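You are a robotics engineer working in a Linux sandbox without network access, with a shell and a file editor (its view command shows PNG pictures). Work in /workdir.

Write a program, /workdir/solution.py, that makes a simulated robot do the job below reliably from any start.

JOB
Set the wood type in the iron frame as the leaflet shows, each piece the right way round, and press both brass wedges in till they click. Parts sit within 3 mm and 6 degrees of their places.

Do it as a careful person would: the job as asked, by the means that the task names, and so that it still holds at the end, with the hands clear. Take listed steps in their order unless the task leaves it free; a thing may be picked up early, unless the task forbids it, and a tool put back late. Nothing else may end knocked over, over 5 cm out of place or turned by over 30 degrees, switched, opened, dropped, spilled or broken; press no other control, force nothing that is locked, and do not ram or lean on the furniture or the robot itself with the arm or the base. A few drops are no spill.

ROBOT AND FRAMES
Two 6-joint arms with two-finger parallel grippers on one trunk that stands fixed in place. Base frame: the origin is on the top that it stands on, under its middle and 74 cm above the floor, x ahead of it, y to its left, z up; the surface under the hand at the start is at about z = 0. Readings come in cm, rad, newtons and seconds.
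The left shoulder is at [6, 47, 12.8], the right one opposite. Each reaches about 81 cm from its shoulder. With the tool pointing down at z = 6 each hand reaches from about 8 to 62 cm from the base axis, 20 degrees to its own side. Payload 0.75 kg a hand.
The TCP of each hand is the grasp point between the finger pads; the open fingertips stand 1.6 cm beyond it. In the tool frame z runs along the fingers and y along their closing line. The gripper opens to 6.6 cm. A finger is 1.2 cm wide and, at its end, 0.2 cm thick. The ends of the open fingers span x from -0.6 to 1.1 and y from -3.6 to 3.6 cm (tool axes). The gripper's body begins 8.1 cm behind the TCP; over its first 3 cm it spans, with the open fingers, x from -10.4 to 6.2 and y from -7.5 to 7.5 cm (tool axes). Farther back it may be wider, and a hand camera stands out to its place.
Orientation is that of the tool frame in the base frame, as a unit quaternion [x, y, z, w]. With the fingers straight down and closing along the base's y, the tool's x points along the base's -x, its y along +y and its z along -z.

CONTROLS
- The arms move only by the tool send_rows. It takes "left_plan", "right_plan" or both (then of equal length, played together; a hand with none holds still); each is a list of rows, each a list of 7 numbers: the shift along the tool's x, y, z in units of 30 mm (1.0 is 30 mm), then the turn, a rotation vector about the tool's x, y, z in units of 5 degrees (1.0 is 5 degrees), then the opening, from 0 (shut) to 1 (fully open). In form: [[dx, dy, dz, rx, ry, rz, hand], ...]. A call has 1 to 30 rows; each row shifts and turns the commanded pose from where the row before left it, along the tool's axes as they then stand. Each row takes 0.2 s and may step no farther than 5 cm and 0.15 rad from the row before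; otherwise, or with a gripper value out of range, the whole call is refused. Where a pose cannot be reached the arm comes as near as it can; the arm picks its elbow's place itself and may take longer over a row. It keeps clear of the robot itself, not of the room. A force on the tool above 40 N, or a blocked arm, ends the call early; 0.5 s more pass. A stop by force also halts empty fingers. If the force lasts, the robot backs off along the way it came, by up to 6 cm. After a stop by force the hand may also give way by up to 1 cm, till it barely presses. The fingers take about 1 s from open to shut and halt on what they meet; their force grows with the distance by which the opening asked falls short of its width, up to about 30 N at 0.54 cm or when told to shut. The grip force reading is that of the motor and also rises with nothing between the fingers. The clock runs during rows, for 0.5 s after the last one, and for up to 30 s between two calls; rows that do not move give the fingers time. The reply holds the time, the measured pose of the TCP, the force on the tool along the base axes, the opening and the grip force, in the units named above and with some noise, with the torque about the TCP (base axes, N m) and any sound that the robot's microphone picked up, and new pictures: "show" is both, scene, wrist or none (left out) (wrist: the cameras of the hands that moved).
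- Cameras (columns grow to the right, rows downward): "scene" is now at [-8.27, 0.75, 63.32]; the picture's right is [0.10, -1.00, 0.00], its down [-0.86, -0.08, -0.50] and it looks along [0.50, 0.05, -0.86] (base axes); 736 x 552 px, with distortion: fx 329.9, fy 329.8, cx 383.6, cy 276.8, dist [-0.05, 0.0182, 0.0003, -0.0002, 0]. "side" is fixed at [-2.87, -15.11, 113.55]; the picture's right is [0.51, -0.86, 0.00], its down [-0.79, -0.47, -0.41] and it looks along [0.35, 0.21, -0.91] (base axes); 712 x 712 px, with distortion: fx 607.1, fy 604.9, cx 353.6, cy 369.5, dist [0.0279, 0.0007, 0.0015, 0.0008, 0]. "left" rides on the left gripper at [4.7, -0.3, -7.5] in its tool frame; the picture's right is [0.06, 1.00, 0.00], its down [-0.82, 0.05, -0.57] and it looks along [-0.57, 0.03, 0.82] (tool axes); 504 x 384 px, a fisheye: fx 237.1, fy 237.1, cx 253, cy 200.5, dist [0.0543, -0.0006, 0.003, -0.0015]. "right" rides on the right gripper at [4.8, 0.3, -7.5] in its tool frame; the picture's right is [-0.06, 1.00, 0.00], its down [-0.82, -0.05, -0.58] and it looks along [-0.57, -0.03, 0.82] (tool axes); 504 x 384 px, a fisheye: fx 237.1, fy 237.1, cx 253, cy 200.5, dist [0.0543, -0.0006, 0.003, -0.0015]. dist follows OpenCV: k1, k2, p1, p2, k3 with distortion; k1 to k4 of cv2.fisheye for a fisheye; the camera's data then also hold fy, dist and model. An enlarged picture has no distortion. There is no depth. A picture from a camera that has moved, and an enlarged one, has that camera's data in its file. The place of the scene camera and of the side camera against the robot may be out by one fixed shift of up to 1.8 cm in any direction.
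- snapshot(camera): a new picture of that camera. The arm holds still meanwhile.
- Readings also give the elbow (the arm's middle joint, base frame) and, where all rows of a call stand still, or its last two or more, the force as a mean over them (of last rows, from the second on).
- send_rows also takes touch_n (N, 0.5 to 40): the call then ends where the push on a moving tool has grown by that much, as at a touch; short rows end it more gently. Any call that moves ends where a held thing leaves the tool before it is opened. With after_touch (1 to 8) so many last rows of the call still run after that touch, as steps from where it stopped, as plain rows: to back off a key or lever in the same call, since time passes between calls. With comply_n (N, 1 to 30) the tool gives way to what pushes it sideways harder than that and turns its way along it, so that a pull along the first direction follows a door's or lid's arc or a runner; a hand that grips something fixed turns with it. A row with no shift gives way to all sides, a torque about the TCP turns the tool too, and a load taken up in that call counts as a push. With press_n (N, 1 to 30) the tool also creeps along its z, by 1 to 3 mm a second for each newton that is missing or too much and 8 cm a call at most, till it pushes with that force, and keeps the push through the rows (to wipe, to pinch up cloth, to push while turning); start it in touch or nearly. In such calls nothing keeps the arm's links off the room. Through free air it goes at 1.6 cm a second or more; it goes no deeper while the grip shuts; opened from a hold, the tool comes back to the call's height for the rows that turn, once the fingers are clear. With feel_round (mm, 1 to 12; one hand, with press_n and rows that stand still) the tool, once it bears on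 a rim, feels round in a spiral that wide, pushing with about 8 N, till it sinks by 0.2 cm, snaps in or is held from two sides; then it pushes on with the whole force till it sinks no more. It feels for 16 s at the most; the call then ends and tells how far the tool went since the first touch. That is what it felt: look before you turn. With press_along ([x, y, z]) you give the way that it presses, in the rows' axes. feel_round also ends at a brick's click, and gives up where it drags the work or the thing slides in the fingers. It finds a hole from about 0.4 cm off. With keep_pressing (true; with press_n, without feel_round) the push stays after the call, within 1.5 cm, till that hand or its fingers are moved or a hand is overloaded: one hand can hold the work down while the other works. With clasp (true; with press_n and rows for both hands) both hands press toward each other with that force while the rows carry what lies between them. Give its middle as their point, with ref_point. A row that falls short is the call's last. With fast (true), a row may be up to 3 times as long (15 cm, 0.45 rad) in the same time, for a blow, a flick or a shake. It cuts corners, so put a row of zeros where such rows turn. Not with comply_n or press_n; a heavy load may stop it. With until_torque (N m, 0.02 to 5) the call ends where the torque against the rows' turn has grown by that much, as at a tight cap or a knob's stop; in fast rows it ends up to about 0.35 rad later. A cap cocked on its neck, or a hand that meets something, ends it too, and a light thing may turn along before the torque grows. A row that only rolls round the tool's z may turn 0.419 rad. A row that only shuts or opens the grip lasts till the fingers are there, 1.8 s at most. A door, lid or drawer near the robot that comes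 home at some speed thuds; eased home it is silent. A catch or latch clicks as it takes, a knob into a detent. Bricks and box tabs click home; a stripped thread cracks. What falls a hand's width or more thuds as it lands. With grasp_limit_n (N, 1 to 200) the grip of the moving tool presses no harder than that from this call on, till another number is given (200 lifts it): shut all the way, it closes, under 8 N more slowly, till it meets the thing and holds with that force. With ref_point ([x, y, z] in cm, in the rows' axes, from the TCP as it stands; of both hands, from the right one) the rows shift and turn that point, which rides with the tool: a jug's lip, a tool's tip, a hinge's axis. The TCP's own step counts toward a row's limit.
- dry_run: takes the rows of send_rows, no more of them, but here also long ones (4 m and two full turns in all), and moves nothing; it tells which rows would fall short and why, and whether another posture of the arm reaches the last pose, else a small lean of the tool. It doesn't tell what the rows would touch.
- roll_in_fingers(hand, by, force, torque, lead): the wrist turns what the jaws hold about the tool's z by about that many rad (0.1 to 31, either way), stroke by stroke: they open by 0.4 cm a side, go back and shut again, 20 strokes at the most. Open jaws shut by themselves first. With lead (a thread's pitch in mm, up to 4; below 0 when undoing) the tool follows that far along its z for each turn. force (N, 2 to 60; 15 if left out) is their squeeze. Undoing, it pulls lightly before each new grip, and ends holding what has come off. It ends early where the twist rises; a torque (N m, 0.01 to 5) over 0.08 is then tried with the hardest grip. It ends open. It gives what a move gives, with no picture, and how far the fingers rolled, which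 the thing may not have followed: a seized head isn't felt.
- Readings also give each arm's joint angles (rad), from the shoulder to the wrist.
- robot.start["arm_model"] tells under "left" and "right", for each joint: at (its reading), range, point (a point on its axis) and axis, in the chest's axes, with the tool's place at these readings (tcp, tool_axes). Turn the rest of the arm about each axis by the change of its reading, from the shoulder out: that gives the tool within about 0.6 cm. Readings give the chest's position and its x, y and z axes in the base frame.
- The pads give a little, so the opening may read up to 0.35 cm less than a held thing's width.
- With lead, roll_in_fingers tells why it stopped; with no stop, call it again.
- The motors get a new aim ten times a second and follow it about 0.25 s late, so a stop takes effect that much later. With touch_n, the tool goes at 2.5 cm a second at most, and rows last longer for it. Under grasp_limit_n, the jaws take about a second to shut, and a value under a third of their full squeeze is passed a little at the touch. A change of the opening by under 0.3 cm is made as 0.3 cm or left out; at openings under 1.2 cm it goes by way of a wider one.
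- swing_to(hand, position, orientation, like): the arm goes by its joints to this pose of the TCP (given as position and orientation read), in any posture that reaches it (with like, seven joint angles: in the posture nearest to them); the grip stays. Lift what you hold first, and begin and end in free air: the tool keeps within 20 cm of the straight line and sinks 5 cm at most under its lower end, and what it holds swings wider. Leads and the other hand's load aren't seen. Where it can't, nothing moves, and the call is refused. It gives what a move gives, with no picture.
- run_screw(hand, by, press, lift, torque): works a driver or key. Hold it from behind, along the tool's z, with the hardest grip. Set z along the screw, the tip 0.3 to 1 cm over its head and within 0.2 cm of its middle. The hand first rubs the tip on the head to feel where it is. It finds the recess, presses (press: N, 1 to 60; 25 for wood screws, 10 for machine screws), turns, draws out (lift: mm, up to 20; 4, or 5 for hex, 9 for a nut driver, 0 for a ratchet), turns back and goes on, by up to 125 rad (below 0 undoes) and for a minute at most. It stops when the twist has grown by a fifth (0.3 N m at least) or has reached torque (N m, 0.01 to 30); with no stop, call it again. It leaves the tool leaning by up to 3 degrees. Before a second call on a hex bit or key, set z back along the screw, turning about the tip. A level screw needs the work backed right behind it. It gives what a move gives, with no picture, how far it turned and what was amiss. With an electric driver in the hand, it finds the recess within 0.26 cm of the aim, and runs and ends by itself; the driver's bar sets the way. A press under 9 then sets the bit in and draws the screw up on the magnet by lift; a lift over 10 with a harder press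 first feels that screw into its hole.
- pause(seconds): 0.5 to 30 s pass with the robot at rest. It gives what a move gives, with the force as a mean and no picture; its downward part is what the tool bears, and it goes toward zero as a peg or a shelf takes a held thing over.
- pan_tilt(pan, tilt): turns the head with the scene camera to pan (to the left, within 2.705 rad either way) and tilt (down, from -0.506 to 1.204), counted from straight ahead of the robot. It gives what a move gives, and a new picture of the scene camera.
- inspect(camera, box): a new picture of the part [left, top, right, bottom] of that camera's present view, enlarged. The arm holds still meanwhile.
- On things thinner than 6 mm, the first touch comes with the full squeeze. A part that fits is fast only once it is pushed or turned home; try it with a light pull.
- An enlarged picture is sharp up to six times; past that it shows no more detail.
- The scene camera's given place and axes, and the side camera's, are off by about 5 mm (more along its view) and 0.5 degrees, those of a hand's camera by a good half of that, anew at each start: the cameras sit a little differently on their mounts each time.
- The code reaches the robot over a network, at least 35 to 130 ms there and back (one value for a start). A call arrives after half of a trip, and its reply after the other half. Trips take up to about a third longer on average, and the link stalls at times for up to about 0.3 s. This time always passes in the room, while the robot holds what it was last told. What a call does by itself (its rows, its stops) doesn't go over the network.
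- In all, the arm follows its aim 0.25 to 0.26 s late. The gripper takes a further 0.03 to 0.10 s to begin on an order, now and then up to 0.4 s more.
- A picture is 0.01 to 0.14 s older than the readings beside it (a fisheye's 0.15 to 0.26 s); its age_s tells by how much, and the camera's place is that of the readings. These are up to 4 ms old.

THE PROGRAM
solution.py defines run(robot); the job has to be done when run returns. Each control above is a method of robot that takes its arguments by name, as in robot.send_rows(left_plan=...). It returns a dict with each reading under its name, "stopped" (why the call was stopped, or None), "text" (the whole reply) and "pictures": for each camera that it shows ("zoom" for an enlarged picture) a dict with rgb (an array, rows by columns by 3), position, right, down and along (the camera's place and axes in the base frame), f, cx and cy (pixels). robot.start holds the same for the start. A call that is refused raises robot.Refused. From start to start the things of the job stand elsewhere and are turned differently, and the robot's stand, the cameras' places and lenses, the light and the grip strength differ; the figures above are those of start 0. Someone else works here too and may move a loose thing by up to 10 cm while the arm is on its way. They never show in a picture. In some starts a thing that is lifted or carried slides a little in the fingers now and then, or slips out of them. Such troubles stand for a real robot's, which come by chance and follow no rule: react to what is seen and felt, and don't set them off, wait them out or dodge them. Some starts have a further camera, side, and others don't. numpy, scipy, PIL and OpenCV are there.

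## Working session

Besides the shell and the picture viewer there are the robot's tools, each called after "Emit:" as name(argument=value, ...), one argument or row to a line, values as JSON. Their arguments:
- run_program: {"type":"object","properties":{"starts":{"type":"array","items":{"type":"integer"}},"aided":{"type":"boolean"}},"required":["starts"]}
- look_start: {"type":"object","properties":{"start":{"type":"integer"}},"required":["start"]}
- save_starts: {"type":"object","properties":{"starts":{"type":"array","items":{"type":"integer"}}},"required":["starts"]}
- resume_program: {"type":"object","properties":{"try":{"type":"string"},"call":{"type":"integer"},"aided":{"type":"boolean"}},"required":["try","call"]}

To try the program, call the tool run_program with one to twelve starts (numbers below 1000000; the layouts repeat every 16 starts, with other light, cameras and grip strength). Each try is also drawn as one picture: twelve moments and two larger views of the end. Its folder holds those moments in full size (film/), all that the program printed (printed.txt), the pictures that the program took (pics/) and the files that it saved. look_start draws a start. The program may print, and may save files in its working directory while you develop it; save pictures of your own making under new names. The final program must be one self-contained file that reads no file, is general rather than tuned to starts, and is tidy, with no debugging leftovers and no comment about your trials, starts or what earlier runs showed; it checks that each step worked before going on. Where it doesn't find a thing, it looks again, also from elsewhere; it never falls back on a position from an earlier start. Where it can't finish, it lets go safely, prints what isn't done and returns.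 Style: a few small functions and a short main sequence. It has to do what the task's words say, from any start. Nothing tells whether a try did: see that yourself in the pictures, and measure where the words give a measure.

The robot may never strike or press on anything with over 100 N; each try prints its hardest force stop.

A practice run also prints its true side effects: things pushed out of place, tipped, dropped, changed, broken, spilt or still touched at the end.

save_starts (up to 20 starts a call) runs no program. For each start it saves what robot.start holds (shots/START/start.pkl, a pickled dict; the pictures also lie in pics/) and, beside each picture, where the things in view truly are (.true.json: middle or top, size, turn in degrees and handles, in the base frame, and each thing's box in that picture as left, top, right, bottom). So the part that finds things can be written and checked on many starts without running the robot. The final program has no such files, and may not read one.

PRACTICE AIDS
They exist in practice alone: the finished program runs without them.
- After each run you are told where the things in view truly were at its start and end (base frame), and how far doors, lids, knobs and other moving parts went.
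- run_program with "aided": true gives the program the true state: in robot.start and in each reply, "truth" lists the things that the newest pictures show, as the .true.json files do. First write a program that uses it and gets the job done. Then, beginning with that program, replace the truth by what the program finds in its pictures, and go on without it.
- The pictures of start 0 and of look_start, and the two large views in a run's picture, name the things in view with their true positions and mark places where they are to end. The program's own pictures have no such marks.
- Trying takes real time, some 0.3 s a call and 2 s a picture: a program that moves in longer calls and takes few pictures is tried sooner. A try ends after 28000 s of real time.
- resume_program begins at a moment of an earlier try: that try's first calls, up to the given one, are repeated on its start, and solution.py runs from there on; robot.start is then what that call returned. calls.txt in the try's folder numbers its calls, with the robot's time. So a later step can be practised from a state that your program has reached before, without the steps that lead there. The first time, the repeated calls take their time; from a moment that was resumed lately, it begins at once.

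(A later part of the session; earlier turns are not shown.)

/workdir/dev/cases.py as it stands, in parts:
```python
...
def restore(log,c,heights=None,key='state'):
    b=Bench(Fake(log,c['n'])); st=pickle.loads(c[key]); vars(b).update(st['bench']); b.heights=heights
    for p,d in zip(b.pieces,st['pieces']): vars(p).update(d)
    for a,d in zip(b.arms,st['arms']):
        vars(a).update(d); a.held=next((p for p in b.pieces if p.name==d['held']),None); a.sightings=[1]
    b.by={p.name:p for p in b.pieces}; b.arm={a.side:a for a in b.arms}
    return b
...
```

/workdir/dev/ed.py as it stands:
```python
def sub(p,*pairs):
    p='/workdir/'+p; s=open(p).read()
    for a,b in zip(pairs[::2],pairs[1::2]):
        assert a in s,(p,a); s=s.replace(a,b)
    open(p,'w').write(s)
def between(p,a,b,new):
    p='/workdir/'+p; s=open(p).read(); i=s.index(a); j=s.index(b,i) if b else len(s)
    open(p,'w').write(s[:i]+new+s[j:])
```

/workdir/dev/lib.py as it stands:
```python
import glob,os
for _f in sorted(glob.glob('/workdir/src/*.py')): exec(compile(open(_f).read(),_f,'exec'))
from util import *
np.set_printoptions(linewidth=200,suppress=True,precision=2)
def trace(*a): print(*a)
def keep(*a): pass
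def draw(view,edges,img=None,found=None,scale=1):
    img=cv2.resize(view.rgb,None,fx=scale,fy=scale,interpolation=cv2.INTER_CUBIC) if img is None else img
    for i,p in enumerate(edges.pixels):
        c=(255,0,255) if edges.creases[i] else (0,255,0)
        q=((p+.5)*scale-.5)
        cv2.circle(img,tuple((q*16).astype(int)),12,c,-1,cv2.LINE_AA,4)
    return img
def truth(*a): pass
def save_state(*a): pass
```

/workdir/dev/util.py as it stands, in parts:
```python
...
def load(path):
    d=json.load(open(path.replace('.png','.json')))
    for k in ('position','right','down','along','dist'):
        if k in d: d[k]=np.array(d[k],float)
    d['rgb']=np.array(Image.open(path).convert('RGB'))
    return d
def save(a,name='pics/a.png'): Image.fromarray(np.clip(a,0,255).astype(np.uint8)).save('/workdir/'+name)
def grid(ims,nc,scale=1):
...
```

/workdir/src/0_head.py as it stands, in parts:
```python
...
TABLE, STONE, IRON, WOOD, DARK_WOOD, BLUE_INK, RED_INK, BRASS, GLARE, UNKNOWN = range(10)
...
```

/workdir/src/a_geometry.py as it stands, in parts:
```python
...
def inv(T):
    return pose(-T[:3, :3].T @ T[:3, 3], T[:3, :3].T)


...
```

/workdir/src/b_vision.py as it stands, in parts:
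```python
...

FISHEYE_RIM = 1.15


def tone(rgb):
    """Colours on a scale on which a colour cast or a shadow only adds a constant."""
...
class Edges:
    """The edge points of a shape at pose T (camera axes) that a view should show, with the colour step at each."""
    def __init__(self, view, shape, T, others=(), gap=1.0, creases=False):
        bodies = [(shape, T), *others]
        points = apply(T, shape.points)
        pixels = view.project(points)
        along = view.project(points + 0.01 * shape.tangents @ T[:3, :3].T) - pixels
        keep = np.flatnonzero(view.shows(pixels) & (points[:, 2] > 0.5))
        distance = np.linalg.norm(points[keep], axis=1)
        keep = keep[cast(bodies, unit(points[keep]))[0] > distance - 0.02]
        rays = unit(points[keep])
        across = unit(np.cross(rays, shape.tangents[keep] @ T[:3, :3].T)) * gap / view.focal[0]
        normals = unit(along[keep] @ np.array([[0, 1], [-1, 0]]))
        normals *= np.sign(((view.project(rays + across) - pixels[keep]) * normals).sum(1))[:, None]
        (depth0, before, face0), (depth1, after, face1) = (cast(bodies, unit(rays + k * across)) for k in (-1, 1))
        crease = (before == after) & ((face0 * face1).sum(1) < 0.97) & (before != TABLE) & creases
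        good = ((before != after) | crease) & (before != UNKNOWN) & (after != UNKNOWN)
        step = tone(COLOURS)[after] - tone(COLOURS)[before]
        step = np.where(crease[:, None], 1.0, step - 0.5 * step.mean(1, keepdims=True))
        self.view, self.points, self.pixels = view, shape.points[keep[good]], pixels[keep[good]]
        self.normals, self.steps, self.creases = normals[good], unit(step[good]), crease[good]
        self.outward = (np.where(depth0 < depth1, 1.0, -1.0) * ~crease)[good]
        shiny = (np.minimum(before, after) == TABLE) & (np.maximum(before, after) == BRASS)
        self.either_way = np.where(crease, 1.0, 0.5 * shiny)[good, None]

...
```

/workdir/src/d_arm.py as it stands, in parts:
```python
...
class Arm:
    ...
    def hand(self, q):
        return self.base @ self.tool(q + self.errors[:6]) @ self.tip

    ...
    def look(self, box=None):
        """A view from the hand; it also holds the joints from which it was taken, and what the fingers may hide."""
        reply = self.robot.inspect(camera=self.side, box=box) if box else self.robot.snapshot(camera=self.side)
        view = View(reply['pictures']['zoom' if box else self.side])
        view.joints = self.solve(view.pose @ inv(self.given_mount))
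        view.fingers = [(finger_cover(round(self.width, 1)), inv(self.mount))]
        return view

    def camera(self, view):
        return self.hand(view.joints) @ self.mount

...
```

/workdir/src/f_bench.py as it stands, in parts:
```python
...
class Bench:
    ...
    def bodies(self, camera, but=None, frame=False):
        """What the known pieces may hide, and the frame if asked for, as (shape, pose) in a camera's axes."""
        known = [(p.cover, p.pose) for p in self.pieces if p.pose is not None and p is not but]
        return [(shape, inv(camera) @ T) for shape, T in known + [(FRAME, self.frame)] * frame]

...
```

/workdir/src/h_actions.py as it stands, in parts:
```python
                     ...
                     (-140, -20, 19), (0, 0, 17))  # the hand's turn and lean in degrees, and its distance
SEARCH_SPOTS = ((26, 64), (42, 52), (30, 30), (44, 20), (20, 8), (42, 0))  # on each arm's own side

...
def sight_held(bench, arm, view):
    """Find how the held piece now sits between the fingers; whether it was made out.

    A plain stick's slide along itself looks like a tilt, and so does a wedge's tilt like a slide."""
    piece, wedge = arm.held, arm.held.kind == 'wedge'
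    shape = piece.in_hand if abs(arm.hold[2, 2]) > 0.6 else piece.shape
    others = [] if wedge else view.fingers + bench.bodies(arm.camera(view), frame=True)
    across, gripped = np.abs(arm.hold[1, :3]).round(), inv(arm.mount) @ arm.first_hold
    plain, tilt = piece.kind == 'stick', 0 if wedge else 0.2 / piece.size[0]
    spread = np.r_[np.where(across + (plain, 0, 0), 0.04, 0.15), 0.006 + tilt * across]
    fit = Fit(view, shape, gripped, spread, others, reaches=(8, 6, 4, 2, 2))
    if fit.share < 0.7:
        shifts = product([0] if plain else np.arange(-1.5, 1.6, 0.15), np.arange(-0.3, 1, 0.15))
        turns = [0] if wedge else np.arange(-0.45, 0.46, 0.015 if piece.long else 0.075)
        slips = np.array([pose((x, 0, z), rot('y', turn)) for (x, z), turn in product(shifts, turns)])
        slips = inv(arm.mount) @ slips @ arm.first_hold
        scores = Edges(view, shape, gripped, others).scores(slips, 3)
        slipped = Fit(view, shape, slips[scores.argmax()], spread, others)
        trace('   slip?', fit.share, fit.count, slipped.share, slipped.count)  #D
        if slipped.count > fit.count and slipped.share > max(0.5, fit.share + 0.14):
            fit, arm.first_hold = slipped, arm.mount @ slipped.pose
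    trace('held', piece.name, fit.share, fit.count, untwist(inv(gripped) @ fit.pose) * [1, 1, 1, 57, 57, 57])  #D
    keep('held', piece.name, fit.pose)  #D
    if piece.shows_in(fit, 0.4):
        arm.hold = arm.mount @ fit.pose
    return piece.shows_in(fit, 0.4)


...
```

```bash
cd /workdir/dev && export OMP_NUM_THREADS=1 && free -g | head -2 && cat > t_held2.py <<'E'
"""Run sight_held on the collected views; compare the piece's tilt in the room with the true one."""
from cases import *
S=pickle.load(open('/workdir/dev/held_set.pkl','rb'))
kinds=sys.argv[2].split(',') if len(sys.argv)>2 else None
last={}
def tr(*a):
    if a[0]=='held': last['share']=a[2]
lib.trace=tr
def each(kinds=None):
    start=None
    for s in S:
        start=s['start'] or start
        if kinds and not any(k in s['piece'] for k in kinds): continue
        log=[('start',{},start),('snapshot',{},s['shot'])]
        b=restore(log,dict(s['case'],n=1)); arm=b.arm[s['case']['arm']]
        yield s,b,arm,arm.look()
if __name__=='__main__':
    out=[]; carry={}
    for s,b,arm,view in each(kinds):
        p=arm.held; key=(s['run'],p.name,p.moves); first=key not in carry
        if not first: arm.first_hold,arm.hold=carry[key]
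        before=arm.hand(view.joints)@arm.hold
        ok=sight_held(b,arm,view); carry[key]=(arm.first_hold,arm.hold)
        T=arm.hand(view.joints)@arm.hold
        out.append(dict(run=s['run'],n=s['n'],piece=p.name,ok=ok,share=last['share'],pose=T,before=before,true=s['true'],frame=b.frame,first=first))
    pickle.dump(out,open(f'/tmp/held_{sys.argv[1]}.pkl','wb'))
E
cat > ev_held2.py <<'E'
import pickle,sys,numpy as np
np.set_printoptions(precision=2,suppress=True,linewidth=200)
def tilt(T): return np.degrees(np.arccos(min(1,np.abs(T[2,:3]).max())))
for name in sys.argv[1].split(','):
    R=[r for r in pickle.load(open(f'/tmp/held_{name}.pkl','rb')) if r['true']]
    for r in R: r['d']=np.array(r['true']['centre'])-r['pose'][:3,3]; r['dt']=tilt(r['pose'])-r['true']['tilt']
    for run in {r['run'] for r in R}:
        rs=[r for r in R if r['run']==run]; m=np.median([r['d'] for r in rs],0)*(1,1,0)
        for r in rs: r['d']=r['d']-m
    print(name)
    for k in ('block','strip','stick','wedge'):
        rs=[r for r in R if k in r['piece']]
        if not rs: continue
        dt=np.array([r['dt'] for r in rs]); d=np.array([r['d'] for r in rs])
        print(' ',k,len(rs),'not ok',sum(not r['ok'] for r in rs),'tilt err >3:',(abs(dt)>3).sum(),'>6:',(abs(dt)>6).sum(),'rms d',np.sqrt((d**2).mean(0)),'|dxy|>.3:',(np.hypot(*d[:,:2].T)>.3).sum(),'|dz|>.3:',(abs(d[:,2])>.3).sum(),'mean dz %.2f'%d[:,2].mean())
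if len(sys.argv)>2:
    for r in R:
        if eval(sys.argv[2]): print(r['run'],r['n'],r['piece'],'first' if r['first'] else '','share %.2f'%r['share'],'tilt before %.0f now %.0f true %d'%(tilt(r['before']),tilt(r['pose']),r['true']['tilt']),r['d'],'moved',r['pose'][:3,3]-r['before'][:3,3])
E
time python t_held2.py base; python ev_held2.py base "r['first'] and r['true']['tilt']>3.5 and 'wedge' not in r['piece']"
```

```text
               total        used        free      shared  buff/cache   available
Mem:               3           0           1           0           2           3
base
  block 551 not ok 1 tilt err >3: 66 >6: 51 rms d [0.22 0.53 0.25] |dxy|>.3: 7 |dz|>.3: 15 mean dz -0.02
  strip 67 not ok 1 tilt err >3: 1 >6: 0 rms d [0.05 0.07 0.1 ] |dxy|>.3: 0 |dz|>.3: 1 mean dz 0.07
  stick 140 not ok 0 tilt err >3: 1 >6: 0 rms d [0.05 0.36 0.2 ] |dxy|>.3: 78 |dz|>.3: 18 mean dz -0.08
  wedge 133 not ok 1 tilt err >3: 24 >6: 22 rms d [0.09 0.08 0.14] |dxy|>.3: 1 |dz|>.3: 4 mean dz -0.10
019_start10 87 H block first share 0.79 tilt before 0 now 1 true 90 [-0.06 -0.1  -0.08] moved [ 0.08 -0.02  0.07]
019_start10 109 S block first share 0.88 tilt before 1 now 3 true 91 [ 0.12 -0.25 -0.03] moved [-0.03  0.01  0.01]
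019_start10 216 diamond strip first share 0.63 tilt before 6 now 6 true 6 [-0.03  0.07  0.03] moved [0.02 0.11 0.01]
019_start10 247 far stick first share 0.97 tilt before 5 now 5 true 6 [-0.06 -0.15 -0.11] moved [-0.01 -0.04  0.2 ]
019_start10 297 near stick first share 0.74 tilt before 6 now 5 true 6 [ 0.02 -0.33 -0.3 ] moved [-0.02 -0.03  0.16]
019_start14 91 N block first share 0.78 tilt before 1 now 2 true 90 [ 0.12  0.23 -0.04] moved [-0.03  0.02 -0.1 ]
019_start14 116 T block first share 0.99 tilt before 1 now 2 true 90 [ 0.3  -0.05  0.14] moved [-0.    0.01  0.15]
019_start14 161 diamond strip first share 0.78 tilt before 6 now 6 true 6 [ 0.06 -0.04  0.02] moved [0.03 0.09 0.07]
019_start14 212 far stick first share 0.94 tilt before 5 now 5 true 5 [-0.01  0.17  0.09] moved [ 0.04 -0.   -0.03]
019_start14 255 near stick first share 0.82 tilt before 5 now 5 true 6 [-0.05  0.24 -0.05] moved [ 0.03  0.   -0.01]
019_start14 390 N block first share 0.74 tilt before 0 now 5 true 90 [ 5.08 12.28 -5.27] moved [-0.01  0.03 -0.19]
019_start9 84 S block first share 0.75 tilt before 0 now 6 true 90 [-0.07  0.08 -0.04] moved [ 0.02 -0.15  0.04]
019_start9 107 heart block first share 0.94 tilt before 1 now 3 true 90 [ 0.11 -0.02 -0.07] moved [ 0.02 -0.04  0.07]
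019_start9 179 diamond strip first share 0.77 tilt before 5 now 6 true 6 [-0.02 -0.    0.07] moved [-0.02  0.16  0.02]
019_start9 204 far stick first share 0.97 tilt before 6 now 6 true 6 [-0.06 -0.15  0.18] moved [ 0.03 -0.   -0.03]
019_start9 246 near stick first share 0.74 tilt before 6 now 5 true 5 [ 0.02 -0.22 -0.14] moved [-0.01  0.   -0.07]
020_start18 76 diamond strip first share 0.81 tilt before 6 now 5 true 6 [-0.04 -0.01  0.09] moved [-0.02 -0.17  0.22]
020_start18 106 far stick first share 0.95 tilt before 5 now 5 true 5 [ 0.03  0.1  -0.  ] moved [0.01 0.01 0.07]
020_start18 144 near stick first share 0.86 tilt before 6 now 8 true 6 [-0.09  0.39  0.02] moved [ 0.03 -0.02  0.23]
020_start19 83 diamond strip first share 0.84 tilt before 6 now 6 true 6 [-0.02  0.02 -0.01] moved [ 0.03 -0.    0.04]
020_start19 114 far stick first share 0.97 tilt before 6 now 6 true 6 [ 0.07 -0.02  0.15] moved [0.02 0.   0.02]
020_start19 153 near stick first share 0.99 tilt before 6 now 6 true 7 [ 0.    0.58 -0.15] moved [0.01 0.01 0.02]
020_start20 88 diamond strip first share 0.77 tilt before 6 now 6 true 6 [ 0.   -0.01  0.1 ] moved [-0.02 -0.02  0.09]
020_start20 115 far stick first share 0.99 tilt before 6 now 5 true 6 [ 0.   -0.07  0.06] moved [-0.01 -0.02  0.12]
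020_start20 157 near stick first share 0.73 tilt before 5 now 5 true 6 [ 0.01  0.41 -0.05] moved [ 0.02 -0.   -0.04]
020_start21 82 diamond strip first share 0.68 tilt before 6 now 5 true 6 [ 0.04 -0.04  0.07] moved [ 0.02  0.16 -0.01]
020_start21 133 far stick first share 0.90 tilt before 6 now 6 true 6 [-0.03 -0.07 -0.01] moved [-0.   -0.01  0.05]
020_start21 168 near stick first share 0.84 tilt before 5 now 4 true 5 [ 0.02  0.59 -0.16] moved [0.01 0.01 0.  ]
020_start22 81 diamond strip first share 0.77 tilt before 6 now 5 true 6 [ 0.06 -0.06  0.15] moved [ 0.02  0.13 -0.01]
020_start22 111 far stick first share 0.99 tilt before 6 now 6 true 7 [ 0.09 -0.45 -0.24] moved [-0.02  0.01 -0.13]
020_start22 148 near stick first share 0.75 tilt before 5 now 5 true 6 [-0.    0.43 -0.15] moved [0.02 0.01 0.04]
020_start23 144 diamond strip first share 0.65 tilt before 6 now 5 true 5 [-0.12  0.02  0.14] moved [ 0.04  0.18 -0.06]
020_start23 173 far stick first share 0.92 tilt before 5 now 6 true 8 [ 0.01 -0.39  0.32] moved [-0.03  0.2  -0.38]
020_start23 222 near stick first share 0.80 tilt before 6 now 6 true 6 [ 0.   -0.32 -0.31] moved [-0.02 -0.   -0.03]
020_start24 81 diamond strip first share 0.71 tilt before 6 now 6 true 6 [0.03 0.02 0.15] moved [-0.02 -0.02  0.07]
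020_start24 110 far stick first share 0.92 tilt before 6 now 5 true 6 [-0.04  0.4   0.01] moved [0.03 0.01 0.02]
020_start24 150 near stick first share 0.83 tilt before 6 now 5 true 6 [-0.08  0.35 -0.08] moved [0.02 0.02 0.11]
020_start25 79 diamond strip first share 0.78 tilt before 6 now 6 true 6 [ 0.03 -0.04  0.11] moved [-0.03  0.04  0.13]
020_start25 109 far stick first share 0.85 tilt before 6 now 5 true 6 [-0.02 -0.09  0.18] moved [0.03 0.   0.02]
020_start25 149 near stick first share 0.76 tilt before 6 now 5 true 6 [-0.03 -0.2  -0.17] moved [-0.   -0.   -0.02]
020_start26 82 diamond strip first share 0.65 tilt before 6 now 6 true 6 [ 0.1  -0.08  0.08] moved [ 0.03  0.08 -0.04]
020_start26 115 far stick first share 0.95 tilt before 5 now 5 true 6 [ 0.05 -0.2  -0.21] moved [ 0.   -0.03  0.12]
020_start26 165 near stick first share 0.80 tilt before 5 now 5 true 5 [-0.02 -0.07 -0.15] moved [-0.01 -0.01  0.05]
020_start27 85 diamond strip first share 0.74 tilt before 6 now 6 true 6 [-0.02 -0.11  0.13] moved [0.03 0.01 0.01]
020_start27 116 far stick first share 0.97 tilt before 6 now 6 true 6 [0.   0.09 0.14] moved [-0.02 -0.03  0.19]
020_start27 157 near stick first share 0.72 tilt before 6 now 7 true 6 [-0.04  0.54 -0.41] moved [-0.03  0.02  0.18]
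020_start28 107 diamond strip first share 0.81 tilt before 6 now 6 true 6 [ 0.06 -0.03  0.1 ] moved [ 0.02 -0.03 -0.06]
020_start28 135 far stick first share 0.97 tilt before 5 now 6 true 6 [ 0.01 -0.34 -0.19] moved [-0.02 -0.    0.01]
020_start28 173 near stick first share 0.81 tilt before 6 now 6 true 6 [ 0.06  0.45 -0.45] moved [-0.02  0.04  0.33]
020_start30 81 diamond strip first share 0.82 tilt before 6 now 6 true 6 [ 0.02 -0.14  0.04] moved [0.02 0.   0.07]
020_start30 111 far stick first share 0.91 tilt before 6 now 6 true 6 [0.03 0.12 0.03] moved [ 0.04 -0.   -0.03]
020_start30 147 near stick first share 0.79 tilt before 6 now 5 true 6 [-0.02  0.41 -0.03] moved [ 0.02 -0.   -0.04]
021_start29 81 diamond strip first share 0.78 tilt before 5 now 5 true 5 [-0.01 -0.14  0.05] moved [ 0.04 -0.    0.03]
021_start29 109 far stick first share 0.94 tilt before 6 now 6 true 6 [ 0.03 -0.08  0.08] moved [-0.01 -0.    0.  ]
021_start29 148 near stick first share 0.85 tilt before 6 now 5 true 6 [-0.01  0.33 -0.1 ] moved [ 0.02 -0.   -0.07]
021_start31 77 diamond strip first share 0.79 tilt before 6 now 6 true 6 [0.03 0.11 0.12] moved [-0.02  0.05  0.15]
021_start31 105 far stick first share 0.93 tilt before 6 now 5 true 6 [-0.05  0.5  -0.1 ] moved [0.01 0.01 0.04]
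021_start31 137 near stick first share 0.96 tilt before 6 now 5 true 6 [-0.09  0.51 -0.17] moved [ 0.01 -0.   -0.04]
021_start32 83 diamond strip first share 0.65 tilt before 6 now 6 true 7 [ 0.   -0.04  0.07] moved [ 0.02  0.13 -0.21]
021_start32 112 far stick first share 0.96 tilt before 5 now 5 true 6 [ 0.04  0.43 -0.09] moved [ 0.02 -0.01 -0.07]
021_start32 177 near stick first share 0.73 tilt before 6 now 5 true 6 [-0.03  0.08  0.2 ] moved [ 0.03 -0.02 -0.12]
021_start34 100 diamond strip first share 0.79 tilt before 6 now 6 true 6 [-0.04  0.03  0.02] moved [-0.02  0.03  0.08]
021_start34 127 far stick first share 0.93 tilt before 6 now 5 true 6 [0.05 0.11 0.08] moved [ 0.03 -0.   -0.03]
021_start34 171 near stick first share 0.67 tilt before 6 now 17 true 12 [0.   0.59 0.59] moved [ 0.02 -0.16 -0.74]
021_start34 208 near stick first share 0.94 tilt before 5 now 6 true 6 [-0.06 -0.02 -0.04] moved [-0.02 -0.02  0.14]
024_start37 128 diamond strip first share 0.78 tilt before 6 now 6 true 6 [0.01 0.1  0.04] moved [-0.02 -0.01  0.11]
024_start37 163 far stick first share 0.98 tilt before 6 now 6 true 6 [-0.07 -0.32 -0.19] moved [-0.02 -0.01  0.06]
024_start37 200 near stick first share 0.80 tilt before 5 now 5 true 6 [0.   0.18 0.04] moved [0.03 0.   0.01]
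024_start38 82 diamond strip first share 0.76 tilt before 6 now 6 true 6 [0.01 0.08 0.04] moved [-0.02 -0.03  0.14]
024_start38 111 far stick first share 0.98 tilt before 6 now 6 true 6 [-0.03 -0.33 -0.12] moved [-0.01 -0.02  0.1 ]
024_start38 149 near stick first share 0.66 tilt before 6 now 6 true 6 [ 0.1   0.62 -0.33] moved [-0.08  0.01  0.09]
024_start39 86 diamond strip first share 0.71 tilt before 5 now 6 true 6 [0.07 0.05 0.03] moved [-0.02  0.11  0.2 ]
024_start39 148 far stick first share 0.89 tilt before 6 now 5 true 6 [ 0.07  1.08 -0.36] moved [ 0.02  0.01 -0.01]
024_start39 189 near stick first share 0.81 tilt before 5 now 10 true 10 [-0.04 -0.52 -0.42] moved [-0.    0.07  0.25]
024_start40 80 diamond strip first share 0.77 tilt before 6 now 6 true 6 [0.01 0.12 0.1 ] moved [-0.02 -0.02  0.11]
024_start40 111 far stick first share 0.97 tilt before 6 now 6 true 7 [ 0.07  0.34 -0.11] moved [0.02 0.01 0.09]
024_start40 152 near stick first share 0.84 tilt before 6 now 5 true 6 [-0.11  0.37 -0.13] moved [ 0.02 -0.   -0.05]
024_start41 84 diamond strip first share 0.77 tilt before 5 now 5 true 5 [-0.04  0.05  0.09] moved [-0.02 -0.01  0.05]
024_start41 118 far stick first share 0.94 tilt before 6 now 5 true 6 [ 0.   -0.36 -0.14] moved [-0.   -0.   -0.05]
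024_start41 158 near stick first share 0.77 tilt before 6 now 7 true 6 [ 0.08  0.1  -0.26] moved [-0.06  0.03  0.24]
024_start42 113 diamond strip first share 0.73 tilt before 5 now 5 true 5 [-0.    0.02 -0.01] moved [-0.05  0.02  0.05]
024_start42 143 far stick first share 0.90 tilt before 5 now 5 true 5 [ 0.04 -0.3  -0.19] moved [-0.01 -0.06  0.33]
024_start42 191 near stick first share 0.85 tilt before 5 now 5 true 5 [-0.04 -0.41 -0.26] moved [-0.02 -0.   -0.03]
024_start43 117 diamond strip first share 0.97 tilt before 45 now 45 true 45 [-0.    0.09  0.04] moved [-0.06  0.03 -0.02]
024_start43 170 diamond strip first share 0.91 tilt before 44 now 44 true 46 [-0.02 -0.14  0.06] moved [0.01 0.05 0.03]
024_start43 206 diamond strip first share 0.77 tilt before 5 now 5 true 5 [0.01 0.02 0.11] moved [-0.03 -0.04  0.24]
024_start43 243 far stick first share 0.97 tilt before 6 now 5 true 5 [-0.04 -0.27 -0.23] moved [-0.01  0.04 -0.33]
024_start43 282 near stick first share 0.91 tilt before 5 now 5 true 5 [-0.04 -0.    0.06] moved [ 0.03 -0.01 -0.14]
024_start44 82 diamond strip first share 0.78 tilt before 6 now 9 true 10 [-0.02 -0.01  0.08] moved [ 0.04  0.02 -0.19]
024_start44 146 far stick first share 0.97 tilt before 5 now 5 true 5 [ 0.02  0.16 -0.04] moved [0.01 0.01 0.06]
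024_start44 180 near stick first share 0.80 tilt before 6 now 6 true 7 [-0.08  0.4  -0.13] moved [ 0.02 -0.   -0.03]
024_start45 87 diamond strip first share 0.74 tilt before 6 now 6 true 6 [-0.01  0.04  0.11] moved [-0.01  0.   -0.  ]
024_start45 119 far stick first share 0.99 tilt before 6 now 5 true 6 [-0.02 -0.23 -0.09] moved [-0.01 -0.02  0.08]
024_start45 160 near stick first share 0.87 tilt before 6 now 5 true 6 [ 0.07  0.26 -0.02] moved [0.02 0.01 0.07]
024_start46 109 diamond strip first share 0.77 tilt before 6 now 6 true 6 [ 0.07 -0.    0.07] moved [0.   0.05 0.08]
024_start46 143 far stick first share 0.95 tilt before 6 now 5 true 5 [-0.02  0.22 -0.09] moved [ 0.03 -0.   -0.04]
024_start46 184 near stick first share 0.84 tilt before 6 now 5 true 6 [-0.05  0.48 -0.09] moved [0.01 0.02 0.09]
024_start51 84 diamond strip first share 0.81 tilt before 6 now 5 true 6 [-0.03 -0.01  0.09] moved [-0.03 -0.08  0.09]
024_start51 112 far stick first share 0.91 tilt before 6 now 5 true 6 [0.06 0.31 0.04] moved [0.02 0.   0.01]
024_start51 152 near stick first share 0.80 tilt before 5 now 5 true 6 [-0.07  0.03  0.13] moved [0.03 0.01 0.12]
024_start67 88 diamond strip first share 0.78 tilt before 5 now 5 true 5 [-0.03 -0.03  0.07] moved [-0.01  0.03  0.03]
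024_start67 125 far stick first share 0.97 tilt before 6 now 5 true 6 [ 0.01  0.31 -0.09] moved [ 0.02 -0.   -0.04]
024_start67 171 near stick first share 0.82 tilt before 6 now 6 true 6 [-0.07  0.05 -0.05] moved [0.02 0.02 0.18]
026_start103 114 diamond strip first share 0.60 tilt before 6 now 6 true 6 [-0.06 -0.06  0.12] moved [ 0.01  0.04 -0.05]
026_start103 148 far stick first share 0.96 tilt before 5 now 5 true 5 [-0.04 -0.12 -0.13] moved [-0.01  0.   -0.06]
026_start103 196 near stick first share 0.82 tilt before 5 now 9 true 10 [-0.03 -0.12 -0.36] moved [-0.01 -0.08  0.38]
real	0m55.400s
user	0m54.087s
sys	0m1.326s
```

```bash
cd /workdir/dev && export OMP_NUM_THREADS=1 && python - <<'E'
from ed import *
sub('src/h_actions.py',"plain, tilt = piece.kind == 'stick', 0 if wedge else 0.2 / piece.size[0]","plain, tilt = piece.kind == 'stick', 0 if wedge else TILT if not piece.long else 0.01")
sub('src/h_actions.py',"SEARCH_SPOTS = (","TILT = float(__import__('os').environ.get('TILT', 0.01))\nSEARCH_SPOTS = (")
E
for t in 0.0 0.01 0.025; do TILT=$t python t_held2.py t$t block; done; python ev_held2.py t0.0,t0.025,t0.01 "(abs(r['dt'])>3 or not r['ok'] or abs(r['d']).max()>0.3) and r['true']['tilt']<80"
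```

```text
t0.0
  block 551 not ok 4 tilt err >3: 22 >6: 17 rms d [0.24 0.54 0.25] |dxy|>.3: 7 |dz|>.3: 15 mean dz -0.02
t0.025
  block 551 not ok 2 tilt err >3: 61 >6: 52 rms d [0.22 0.53 0.26] |dxy|>.3: 9 |dz|>.3: 17 mean dz -0.01
t0.01
  block 551 not ok 3 tilt err >3: 33 >6: 21 rms d [0.22 0.53 0.26] |dxy|>.3: 4 |dz|>.3: 14 mean dz -0.01
019_start10 563 heart block  share 0.94 tilt before 0 now 10 true 1 [ 0.09 -0.43  0.84] moved [-0.    0.5  -0.89]
019_start14 444 N block first share 0.98 tilt before 0 now 4 true 0 [-0.17  0.3   0.  ] moved [-0.04  0.07 -0.23]
020_start20 354 T block  share 0.83 tilt before 8 now 0 true 8 [-0.04 -0.13  0.11] moved [ 0.02  0.15 -0.1 ]
020_start23 474 heart block  share 0.95 tilt before 9 now 0 true 10 [-0.13 -0.23  0.26] moved [-0.    0.2  -0.51]
020_start24 178 star block first share 0.85 tilt before 0 now 6 true 0 [-0.03 -0.21  0.83] moved [ 0.01  0.26 -0.68]
020_start24 183 star block  share 0.80 tilt before 2 now 2 true 8 [-0.11 -0.08  0.77] moved [ 0.01 -0.01  0.14]
020_start26 334 T block  share 0.87 tilt before 8 now 2 true 8 [-0.11 -0.22  0.48] moved [ 0.06  0.18 -0.55]
020_start26 364 heart block  share 0.91 tilt before 8 now 1 true 9 [ 0.02 -0.16 -0.  ] moved [ 0.    0.14 -0.04]
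020_start27 385 heart block first share 0.78 tilt before 0 now 0 true 1 [-0.04 -0.06 -0.32] moved [-0.02  0.07 -0.06]
020_start27 387 heart block  share 0.75 tilt before 1 now 1 true 2 [-0.01 -0.01 -0.31] moved [ 0.   -0.01  0.03]
021_start29 359 T block  share 0.70 tilt before 0 now 5 true 0 [-0.04 -0.06  0.16] moved [ 0.03  0.16 -0.23]
021_start29 389 heart block  share 0.82 tilt before 8 now 0 true 8 [ 0.01 -0.17 -0.23] moved [-0.02  0.1   0.21]
021_start31 415 heart block first share 0.75 tilt before 0 now 4 true 1 [-0.    0.15  0.05] moved [-0.   -0.19  0.29]
021_start34 284 K block  share 0.83 tilt before 9 now 0 true 6 [ 0.08 -0.12 -0.04] moved [-0.02  0.11 -0.63]
021_start34 291 K block  share 0.92 tilt before 1 now 1 true 7 [-0.01 -0.11  0.1 ] moved [ 0.    0.   -0.05]
021_start34 295 K block  share 0.89 tilt before 1 now 1 true 7 [ 0.04 -0.08 -0.  ] moved [-0.01 -0.    0.02]
024_start37 427 heart block  share 0.75 tilt before 7 now 3 true 8 [ 0.14 -0.14 -0.04] moved [0.01 0.09 0.02]
024_start39 410 heart block  share 0.90 tilt before 1 now 7 true 1 [ 0.01 -0.45  0.96] moved [-0.03  0.4  -0.95]
024_start42 392 T block first share 0.75 tilt before 1 now 5 true 0 [-0.05 -0.12  0.1 ] moved [ 0.04  0.06 -0.15]
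024_start42 396 T block  share 0.79 tilt before 2 now 2 true 7 [-0.04 -0.09  0.  ] moved [-0.02 -0.01  0.09]
024_start42 425 heart block first share 0.88 tilt before 1 now 6 true 1 [-0.   -0.21  0.67] moved [-0.02  0.25 -0.7 ]
024_start42 428 heart block  share 0.89 tilt before 1 now 1 true 6 [-0.02 -0.16  0.64] moved [-0.   -0.01  0.08]
024_start43 324 star block  share 0.67 tilt before 0 now 0 true 0 [-0.01  0.14  0.35] moved [ 0.   -0.01 -0.02]
024_start44 375 H block  share 0.27 tilt before 1 now 1 true 14 [0.03 0.09 0.12] moved [0. 0. 0.]
024_start44 379 H block  share 0.36 tilt before 13 now 13 true 1 [-0.01  0.18  0.13] moved [0. 0. 0.]
024_start44 391 H block  share 0.41 tilt before 6 now 7 true 26 [-0.03  0.16  0.22] moved [-0.01 -0.01  0.06]
024_start44 397 H block  share 0.34 tilt before 13 now 13 true 6 [-0.06  0.22  0.08] moved [0. 0. 0.]
024_start45 415 heart block  share 0.90 tilt before 0 now 9 true 1 [-0.03 -0.28  0.45] moved [ 0.02  0.29 -0.53]
026_start103 235 star block  share 0.74 tilt before 1 now 1 true 1 [-0.01  0.19  0.37] moved [ 0.   -0.03 -0.04]
026_start103 409 heart block  share 0.95 tilt before 1 now 9 true 1 [ 0.07 -0.27  0.51] moved [-0.02  0.32 -0.52]
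```

```bash
cd /workdir/dev && export OMP_NUM_THREADS=1 && cat > v_held.py <<'E'
from t_held2 import *
import lib
want=[tuple(a.split(':')) for a in sys.argv[1].split(',')]; ims=[]
crop=eval(sys.argv[2]) if len(sys.argv)>2 else (190,90,320,210)
lib.trace=lambda *a:print('  ',*a)
for s,b,arm,view in each():
    if (s['run'],str(s['n'])) not in want: continue
    print(s['run'],s['n'],s['true'] and s['true']['tilt']); h0=arm.first_hold; sight_held(b,arm,view); p=arm.held
    others=view.fingers+b.bodies(arm.camera(view),frame=True); k=400/(crop[2]-crop[0])
    for H in (h0,arm.hold):
        E=Edges(view,p.shape,inv(arm.mount)@H,others,creases=True); img=draw(view,E,scale=k)
        ims.append(img[int(crop[1]*k):int(crop[3]*k),int(crop[0]*k):int(crop[2]*k)].copy()); cv2.putText(ims[-1],str(s['n']),(5,20),0,0.7,(255,255,0),2)
save(grid(ims,4))
E
TILT=0.01 python v_held.py 019_start10:563,020_start24:178,024_start39:410,024_start42:425,024_start44:375,020_start20:354
```

```text
019_start10 563 1
      slip? 0.6333333333333333 57 0.9380530973451328 106
   held heart block 0.9380530973451328 106 [-0.49 -0.   -0.79  0.01 10.42  0.02]
020_start20 354 8
      slip? 0.6363636363636364 105 0.8272251308900523 158
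   held T block 0.8272251308900523 158 [-0.15  0.05 -0.07 -0.06  7.75  0.04]
020_start24 178 0
      slip? 0.6444444444444445 87 0.8523489932885906 127
   held star block 0.8523489932885906 127 [-0.26  0.01 -0.68 -0.01  5.32 -0.03]
024_start39 410 1
      slip? 0.6161616161616161 61 0.8974358974358975 105
   held heart block 0.8974358974358975 105 [-0.47 -0.02 -0.91  0.05  6.56 -0.07]
024_start42 425 1
      slip? 0.5643564356435643 57 0.8761904761904762 92
   held heart block 0.8761904761904762 92 [-0.24 -0.02 -0.7   0.03  5.71  0.02]
024_start44 375 14
      slip? 0.26785714285714285 45 0.4620253164556962 73
   held H block 0.26785714285714285 45 [ 0.2  -0.01  0.04 -0.02  0.83 -0.01]
```

View /workdir/pics/a.png

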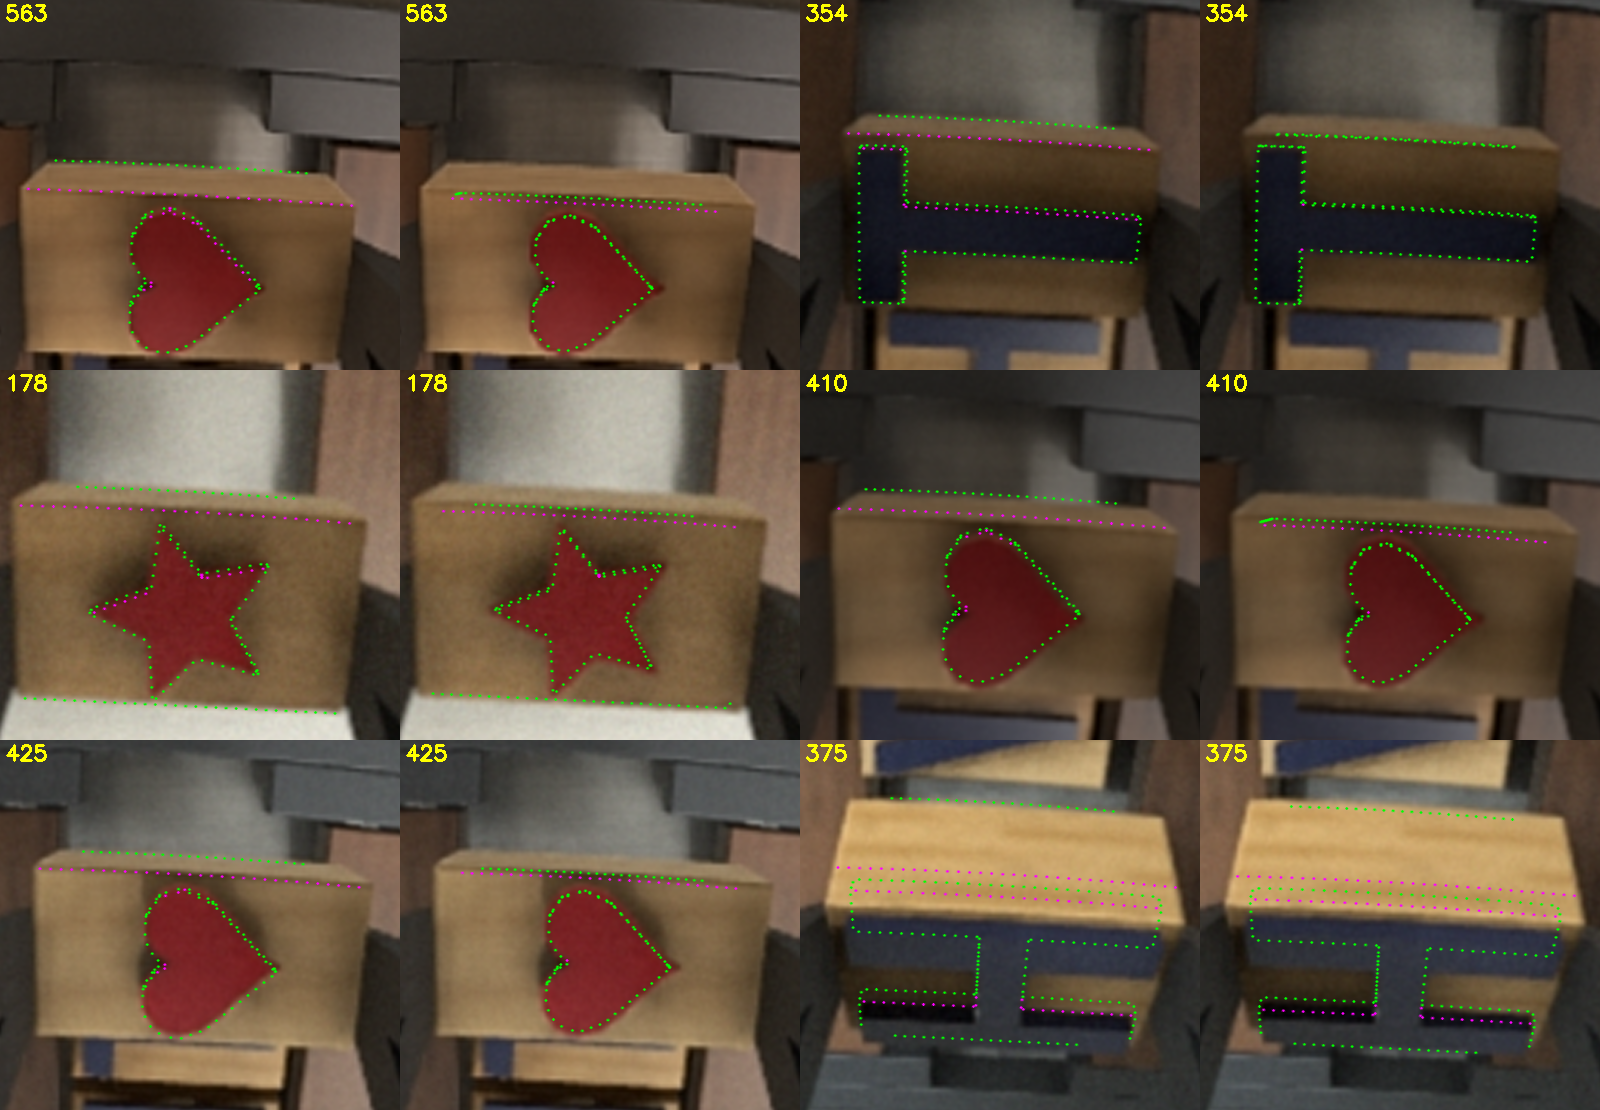

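```bash
cd /workdir/dev && export OMP_NUM_THREADS=1 && python - <<'E'
from ed import *
sub('src/b_vision.py',"        step = np.where(crease[:, None], 1.0, step - 0.5 * step.mean(1, keepdims=True))\n",
"""        shaded = (np.minimum(before, after) == STONE) & np.isin(np.maximum(before, after), SH)
        step = np.where(crease[:, None], 1.0, step - np.where(shaded, LUM, 0.5)[:, None] * step.mean(1, keepdims=True))
""")
sub('src/b_vision.py',"FISHEYE_RIM = 1.15\n","FISHEYE_RIM = 1.15\nENV = __import__('os').environ.get\nLUM, SH = float(ENV('LUM', 1)), eval(ENV('SH', '[WOOD]'))\n")
sub('src/f_bench.py',"known = [(p.cover, p.pose) for p","known = [(p.shape if p.kind == 'stick' and ENV('ST') else p.cover, p.pose) for p")
E
sed -i "s/'mean dz %.2f'%d\[:,2\].mean())/'mean dz %.2f'%d[:,2].mean(),'share pct',np.percentile([r['share'] for r in rs],[2,10,50]))/; s/if r\['true'\]\]/if r['true'] and not (r['true']['tilt']>60 and 'block' in r['piece'])]/" ev_held2.py
TILT=0.01 LUM=1 python t_held2.py a block;  TILT=0.01 LUM=1 ST=1 python t_held2.py b block; TILT=0.01 LUM=1.25 ST=1 python t_held2.py c block; TILT=0.08 LUM=1 ST=1 python t_held2.py d block;  python ev_held2.py base,t0.01,a,c,d,b "(abs(r['dt'])>3 or not r['ok'] or abs(r['d']).max()>0.3) and r['true']['tilt']<80" | grep -v -e "^  st" -e "^  wedge"
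```

```text
base
  block 544 not ok 1 tilt err >3: 59 >6: 44 rms d [0.06 0.09 0.12] |dxy|>.3: 4 |dz|>.3: 14 mean dz -0.01 share pct [0.63 0.72 0.84]
t0.01
  block 544 not ok 3 tilt err >3: 26 >6: 14 rms d [0.05 0.07 0.13] |dxy|>.3: 3 |dz|>.3: 13 mean dz -0.00 share pct [0.63 0.7  0.82]
a
  block 544 not ok 0 tilt err >3: 8 >6: 3 rms d [0.05 0.06 0.09] |dxy|>.3: 4 |dz|>.3: 6 mean dz -0.02 share pct [0.68 0.76 0.88]
c
  block 544 not ok 0 tilt err >3: 2 >6: 0 rms d [0.05 0.05 0.11] |dxy|>.3: 1 |dz|>.3: 10 mean dz -0.08 share pct [0.58 0.66 0.82]
d
  block 544 not ok 0 tilt err >3: 12 >6: 3 rms d [0.05 0.05 0.1 ] |dxy|>.3: 1 |dz|>.3: 7 mean dz -0.07 share pct [0.64 0.7  0.84]
b
  block 544 not ok 0 tilt err >3: 2 >6: 0 rms d [0.05 0.05 0.1 ] |dxy|>.3: 1 |dz|>.3: 7 mean dz -0.07 share pct [0.64 0.71 0.84]
019_start14 444 N block first share 0.98 tilt before 0 now 4 true 0 [-0.14  0.29  0.  ] moved [-0.04  0.07 -0.23]
020_start18 372 heart block  share 0.75 tilt before 2 now 2 true 1 [ 0.03 -0.04 -0.31] moved [0.01 0.01 0.06]
020_start27 385 heart block first share 0.72 tilt before 0 now 0 true 1 [-0.05 -0.03 -0.34] moved [-0.02  0.06 -0.05]
020_start27 387 heart block  share 0.82 tilt before 1 now 1 true 2 [-0.02  0.02 -0.32] moved [-0.   -0.01  0.02]
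021_start34 280 K block first share 0.65 tilt before 0 now 2 true 0 [ 0.    0.07 -0.43] moved [ 0.02 -0.16 -0.3 ]
021_start34 284 K block  share 0.67 tilt before 10 now 8 true 6 [ 0.08  0.05 -0.57] moved [-0.02 -0.04 -0.27]
021_start34 291 K block  share 0.69 tilt before 8 now 8 true 7 [-0.    0.07 -0.54] moved [-0.   -0.01  0.05]
021_start34 295 K block  share 0.68 tilt before 8 now 8 true 7 [ 0.02  0.09 -0.58] moved [ 0.01 -0.   -0.04]
024_start44 391 H block  share 0.72 tilt before 20 now 23 true 26 [-0.04  0.07  0.05] moved [ 0.01 -0.03 -0.01]
```

```bash
cd /workdir/dev && export OMP_NUM_THREADS=1 && python - <<'E'
from ed import *
sub('src/h_actions.py',"np.where(across + (plain, 0, 0), 0.04, 0.15)","np.where(across + (plain, 0, 0), 0.04, float(ENV('SP', 0.15)))")
sub('src/h_actions.py',"if fit.share < 0.7:","if fit.share < float(ENV('TH', 0.7)):")
sub('src/h_actions.py',"np.arange(-0.3, 1, 0.15))","np.arange(float(ENV('Z0', -0.3)), 1, 0.15))")
E
export TILT=0.01 LUM=1 ST=1; SP=0.3 python t_held2.py a block; SP=0.3 TH=0.8 Z0=0 python t_held2.py c block;  python ev_held2.py a,c "(abs(r['dt'])>3 or not r['ok'] or abs(r['d']).max()>0.3) and r['true']['tilt']<80" | grep -v -e "^  st" -e "^  wedge"; python v_held.py 021_start34:280,021_start34:291,020_start27:385,020_start18:372
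```

```text
a
  block 544 not ok 0 tilt err >3: 1 >6: 0 rms d [0.05 0.05 0.1 ] |dxy|>.3: 0 |dz|>.3: 3 mean dz -0.07 share pct [0.64 0.71 0.84]
c
  block 544 not ok 0 tilt err >3: 1 >6: 0 rms d [0.05 0.05 0.1 ] |dxy|>.3: 0 |dz|>.3: 3 mean dz -0.07 share pct [0.64 0.71 0.84]
019_start14 444 N block first share 0.98 tilt before 0 now 4 true 0 [-0.14  0.25 -0.01] moved [-0.04  0.11 -0.22]
020_start18 372 heart block  share 0.75 tilt before 2 now 2 true 1 [ 0.03 -0.05 -0.33] moved [0.01 0.01 0.09]
020_start27 387 heart block  share 0.82 tilt before 1 now 1 true 2 [-0.02  0.02 -0.3 ] moved [ 0.   -0.01  0.05]
021_start34 295 K block  share 0.77 tilt before 9 now 9 true 7 [ 0.01  0.07 -0.38] moved [ 0.01 -0.    0.01]
020_start18 372 1
   held heart block 0.7454545454545455 123 [-0.    0.    0.06  0.06  0.71 -0.2 ]
020_start27 385 1
   held heart block 0.7244897959183674 71 [-0.06 -0.02 -0.05  0.04 -0.02 -0.04]
021_start34 280 0
      slip? 0.6491228070175439 148 0.5055350553505535 137
   held K block 0.6491228070175439 148 [ 0.16  0.02 -0.3   0.14 -2.14  0.01]
021_start34 291 7
      slip? 0.6875 143 0.7303921568627451 149
   held K block 0.6875 143 [ 0.17  0.   -0.52  0.05 -1.17 -0.12]
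```

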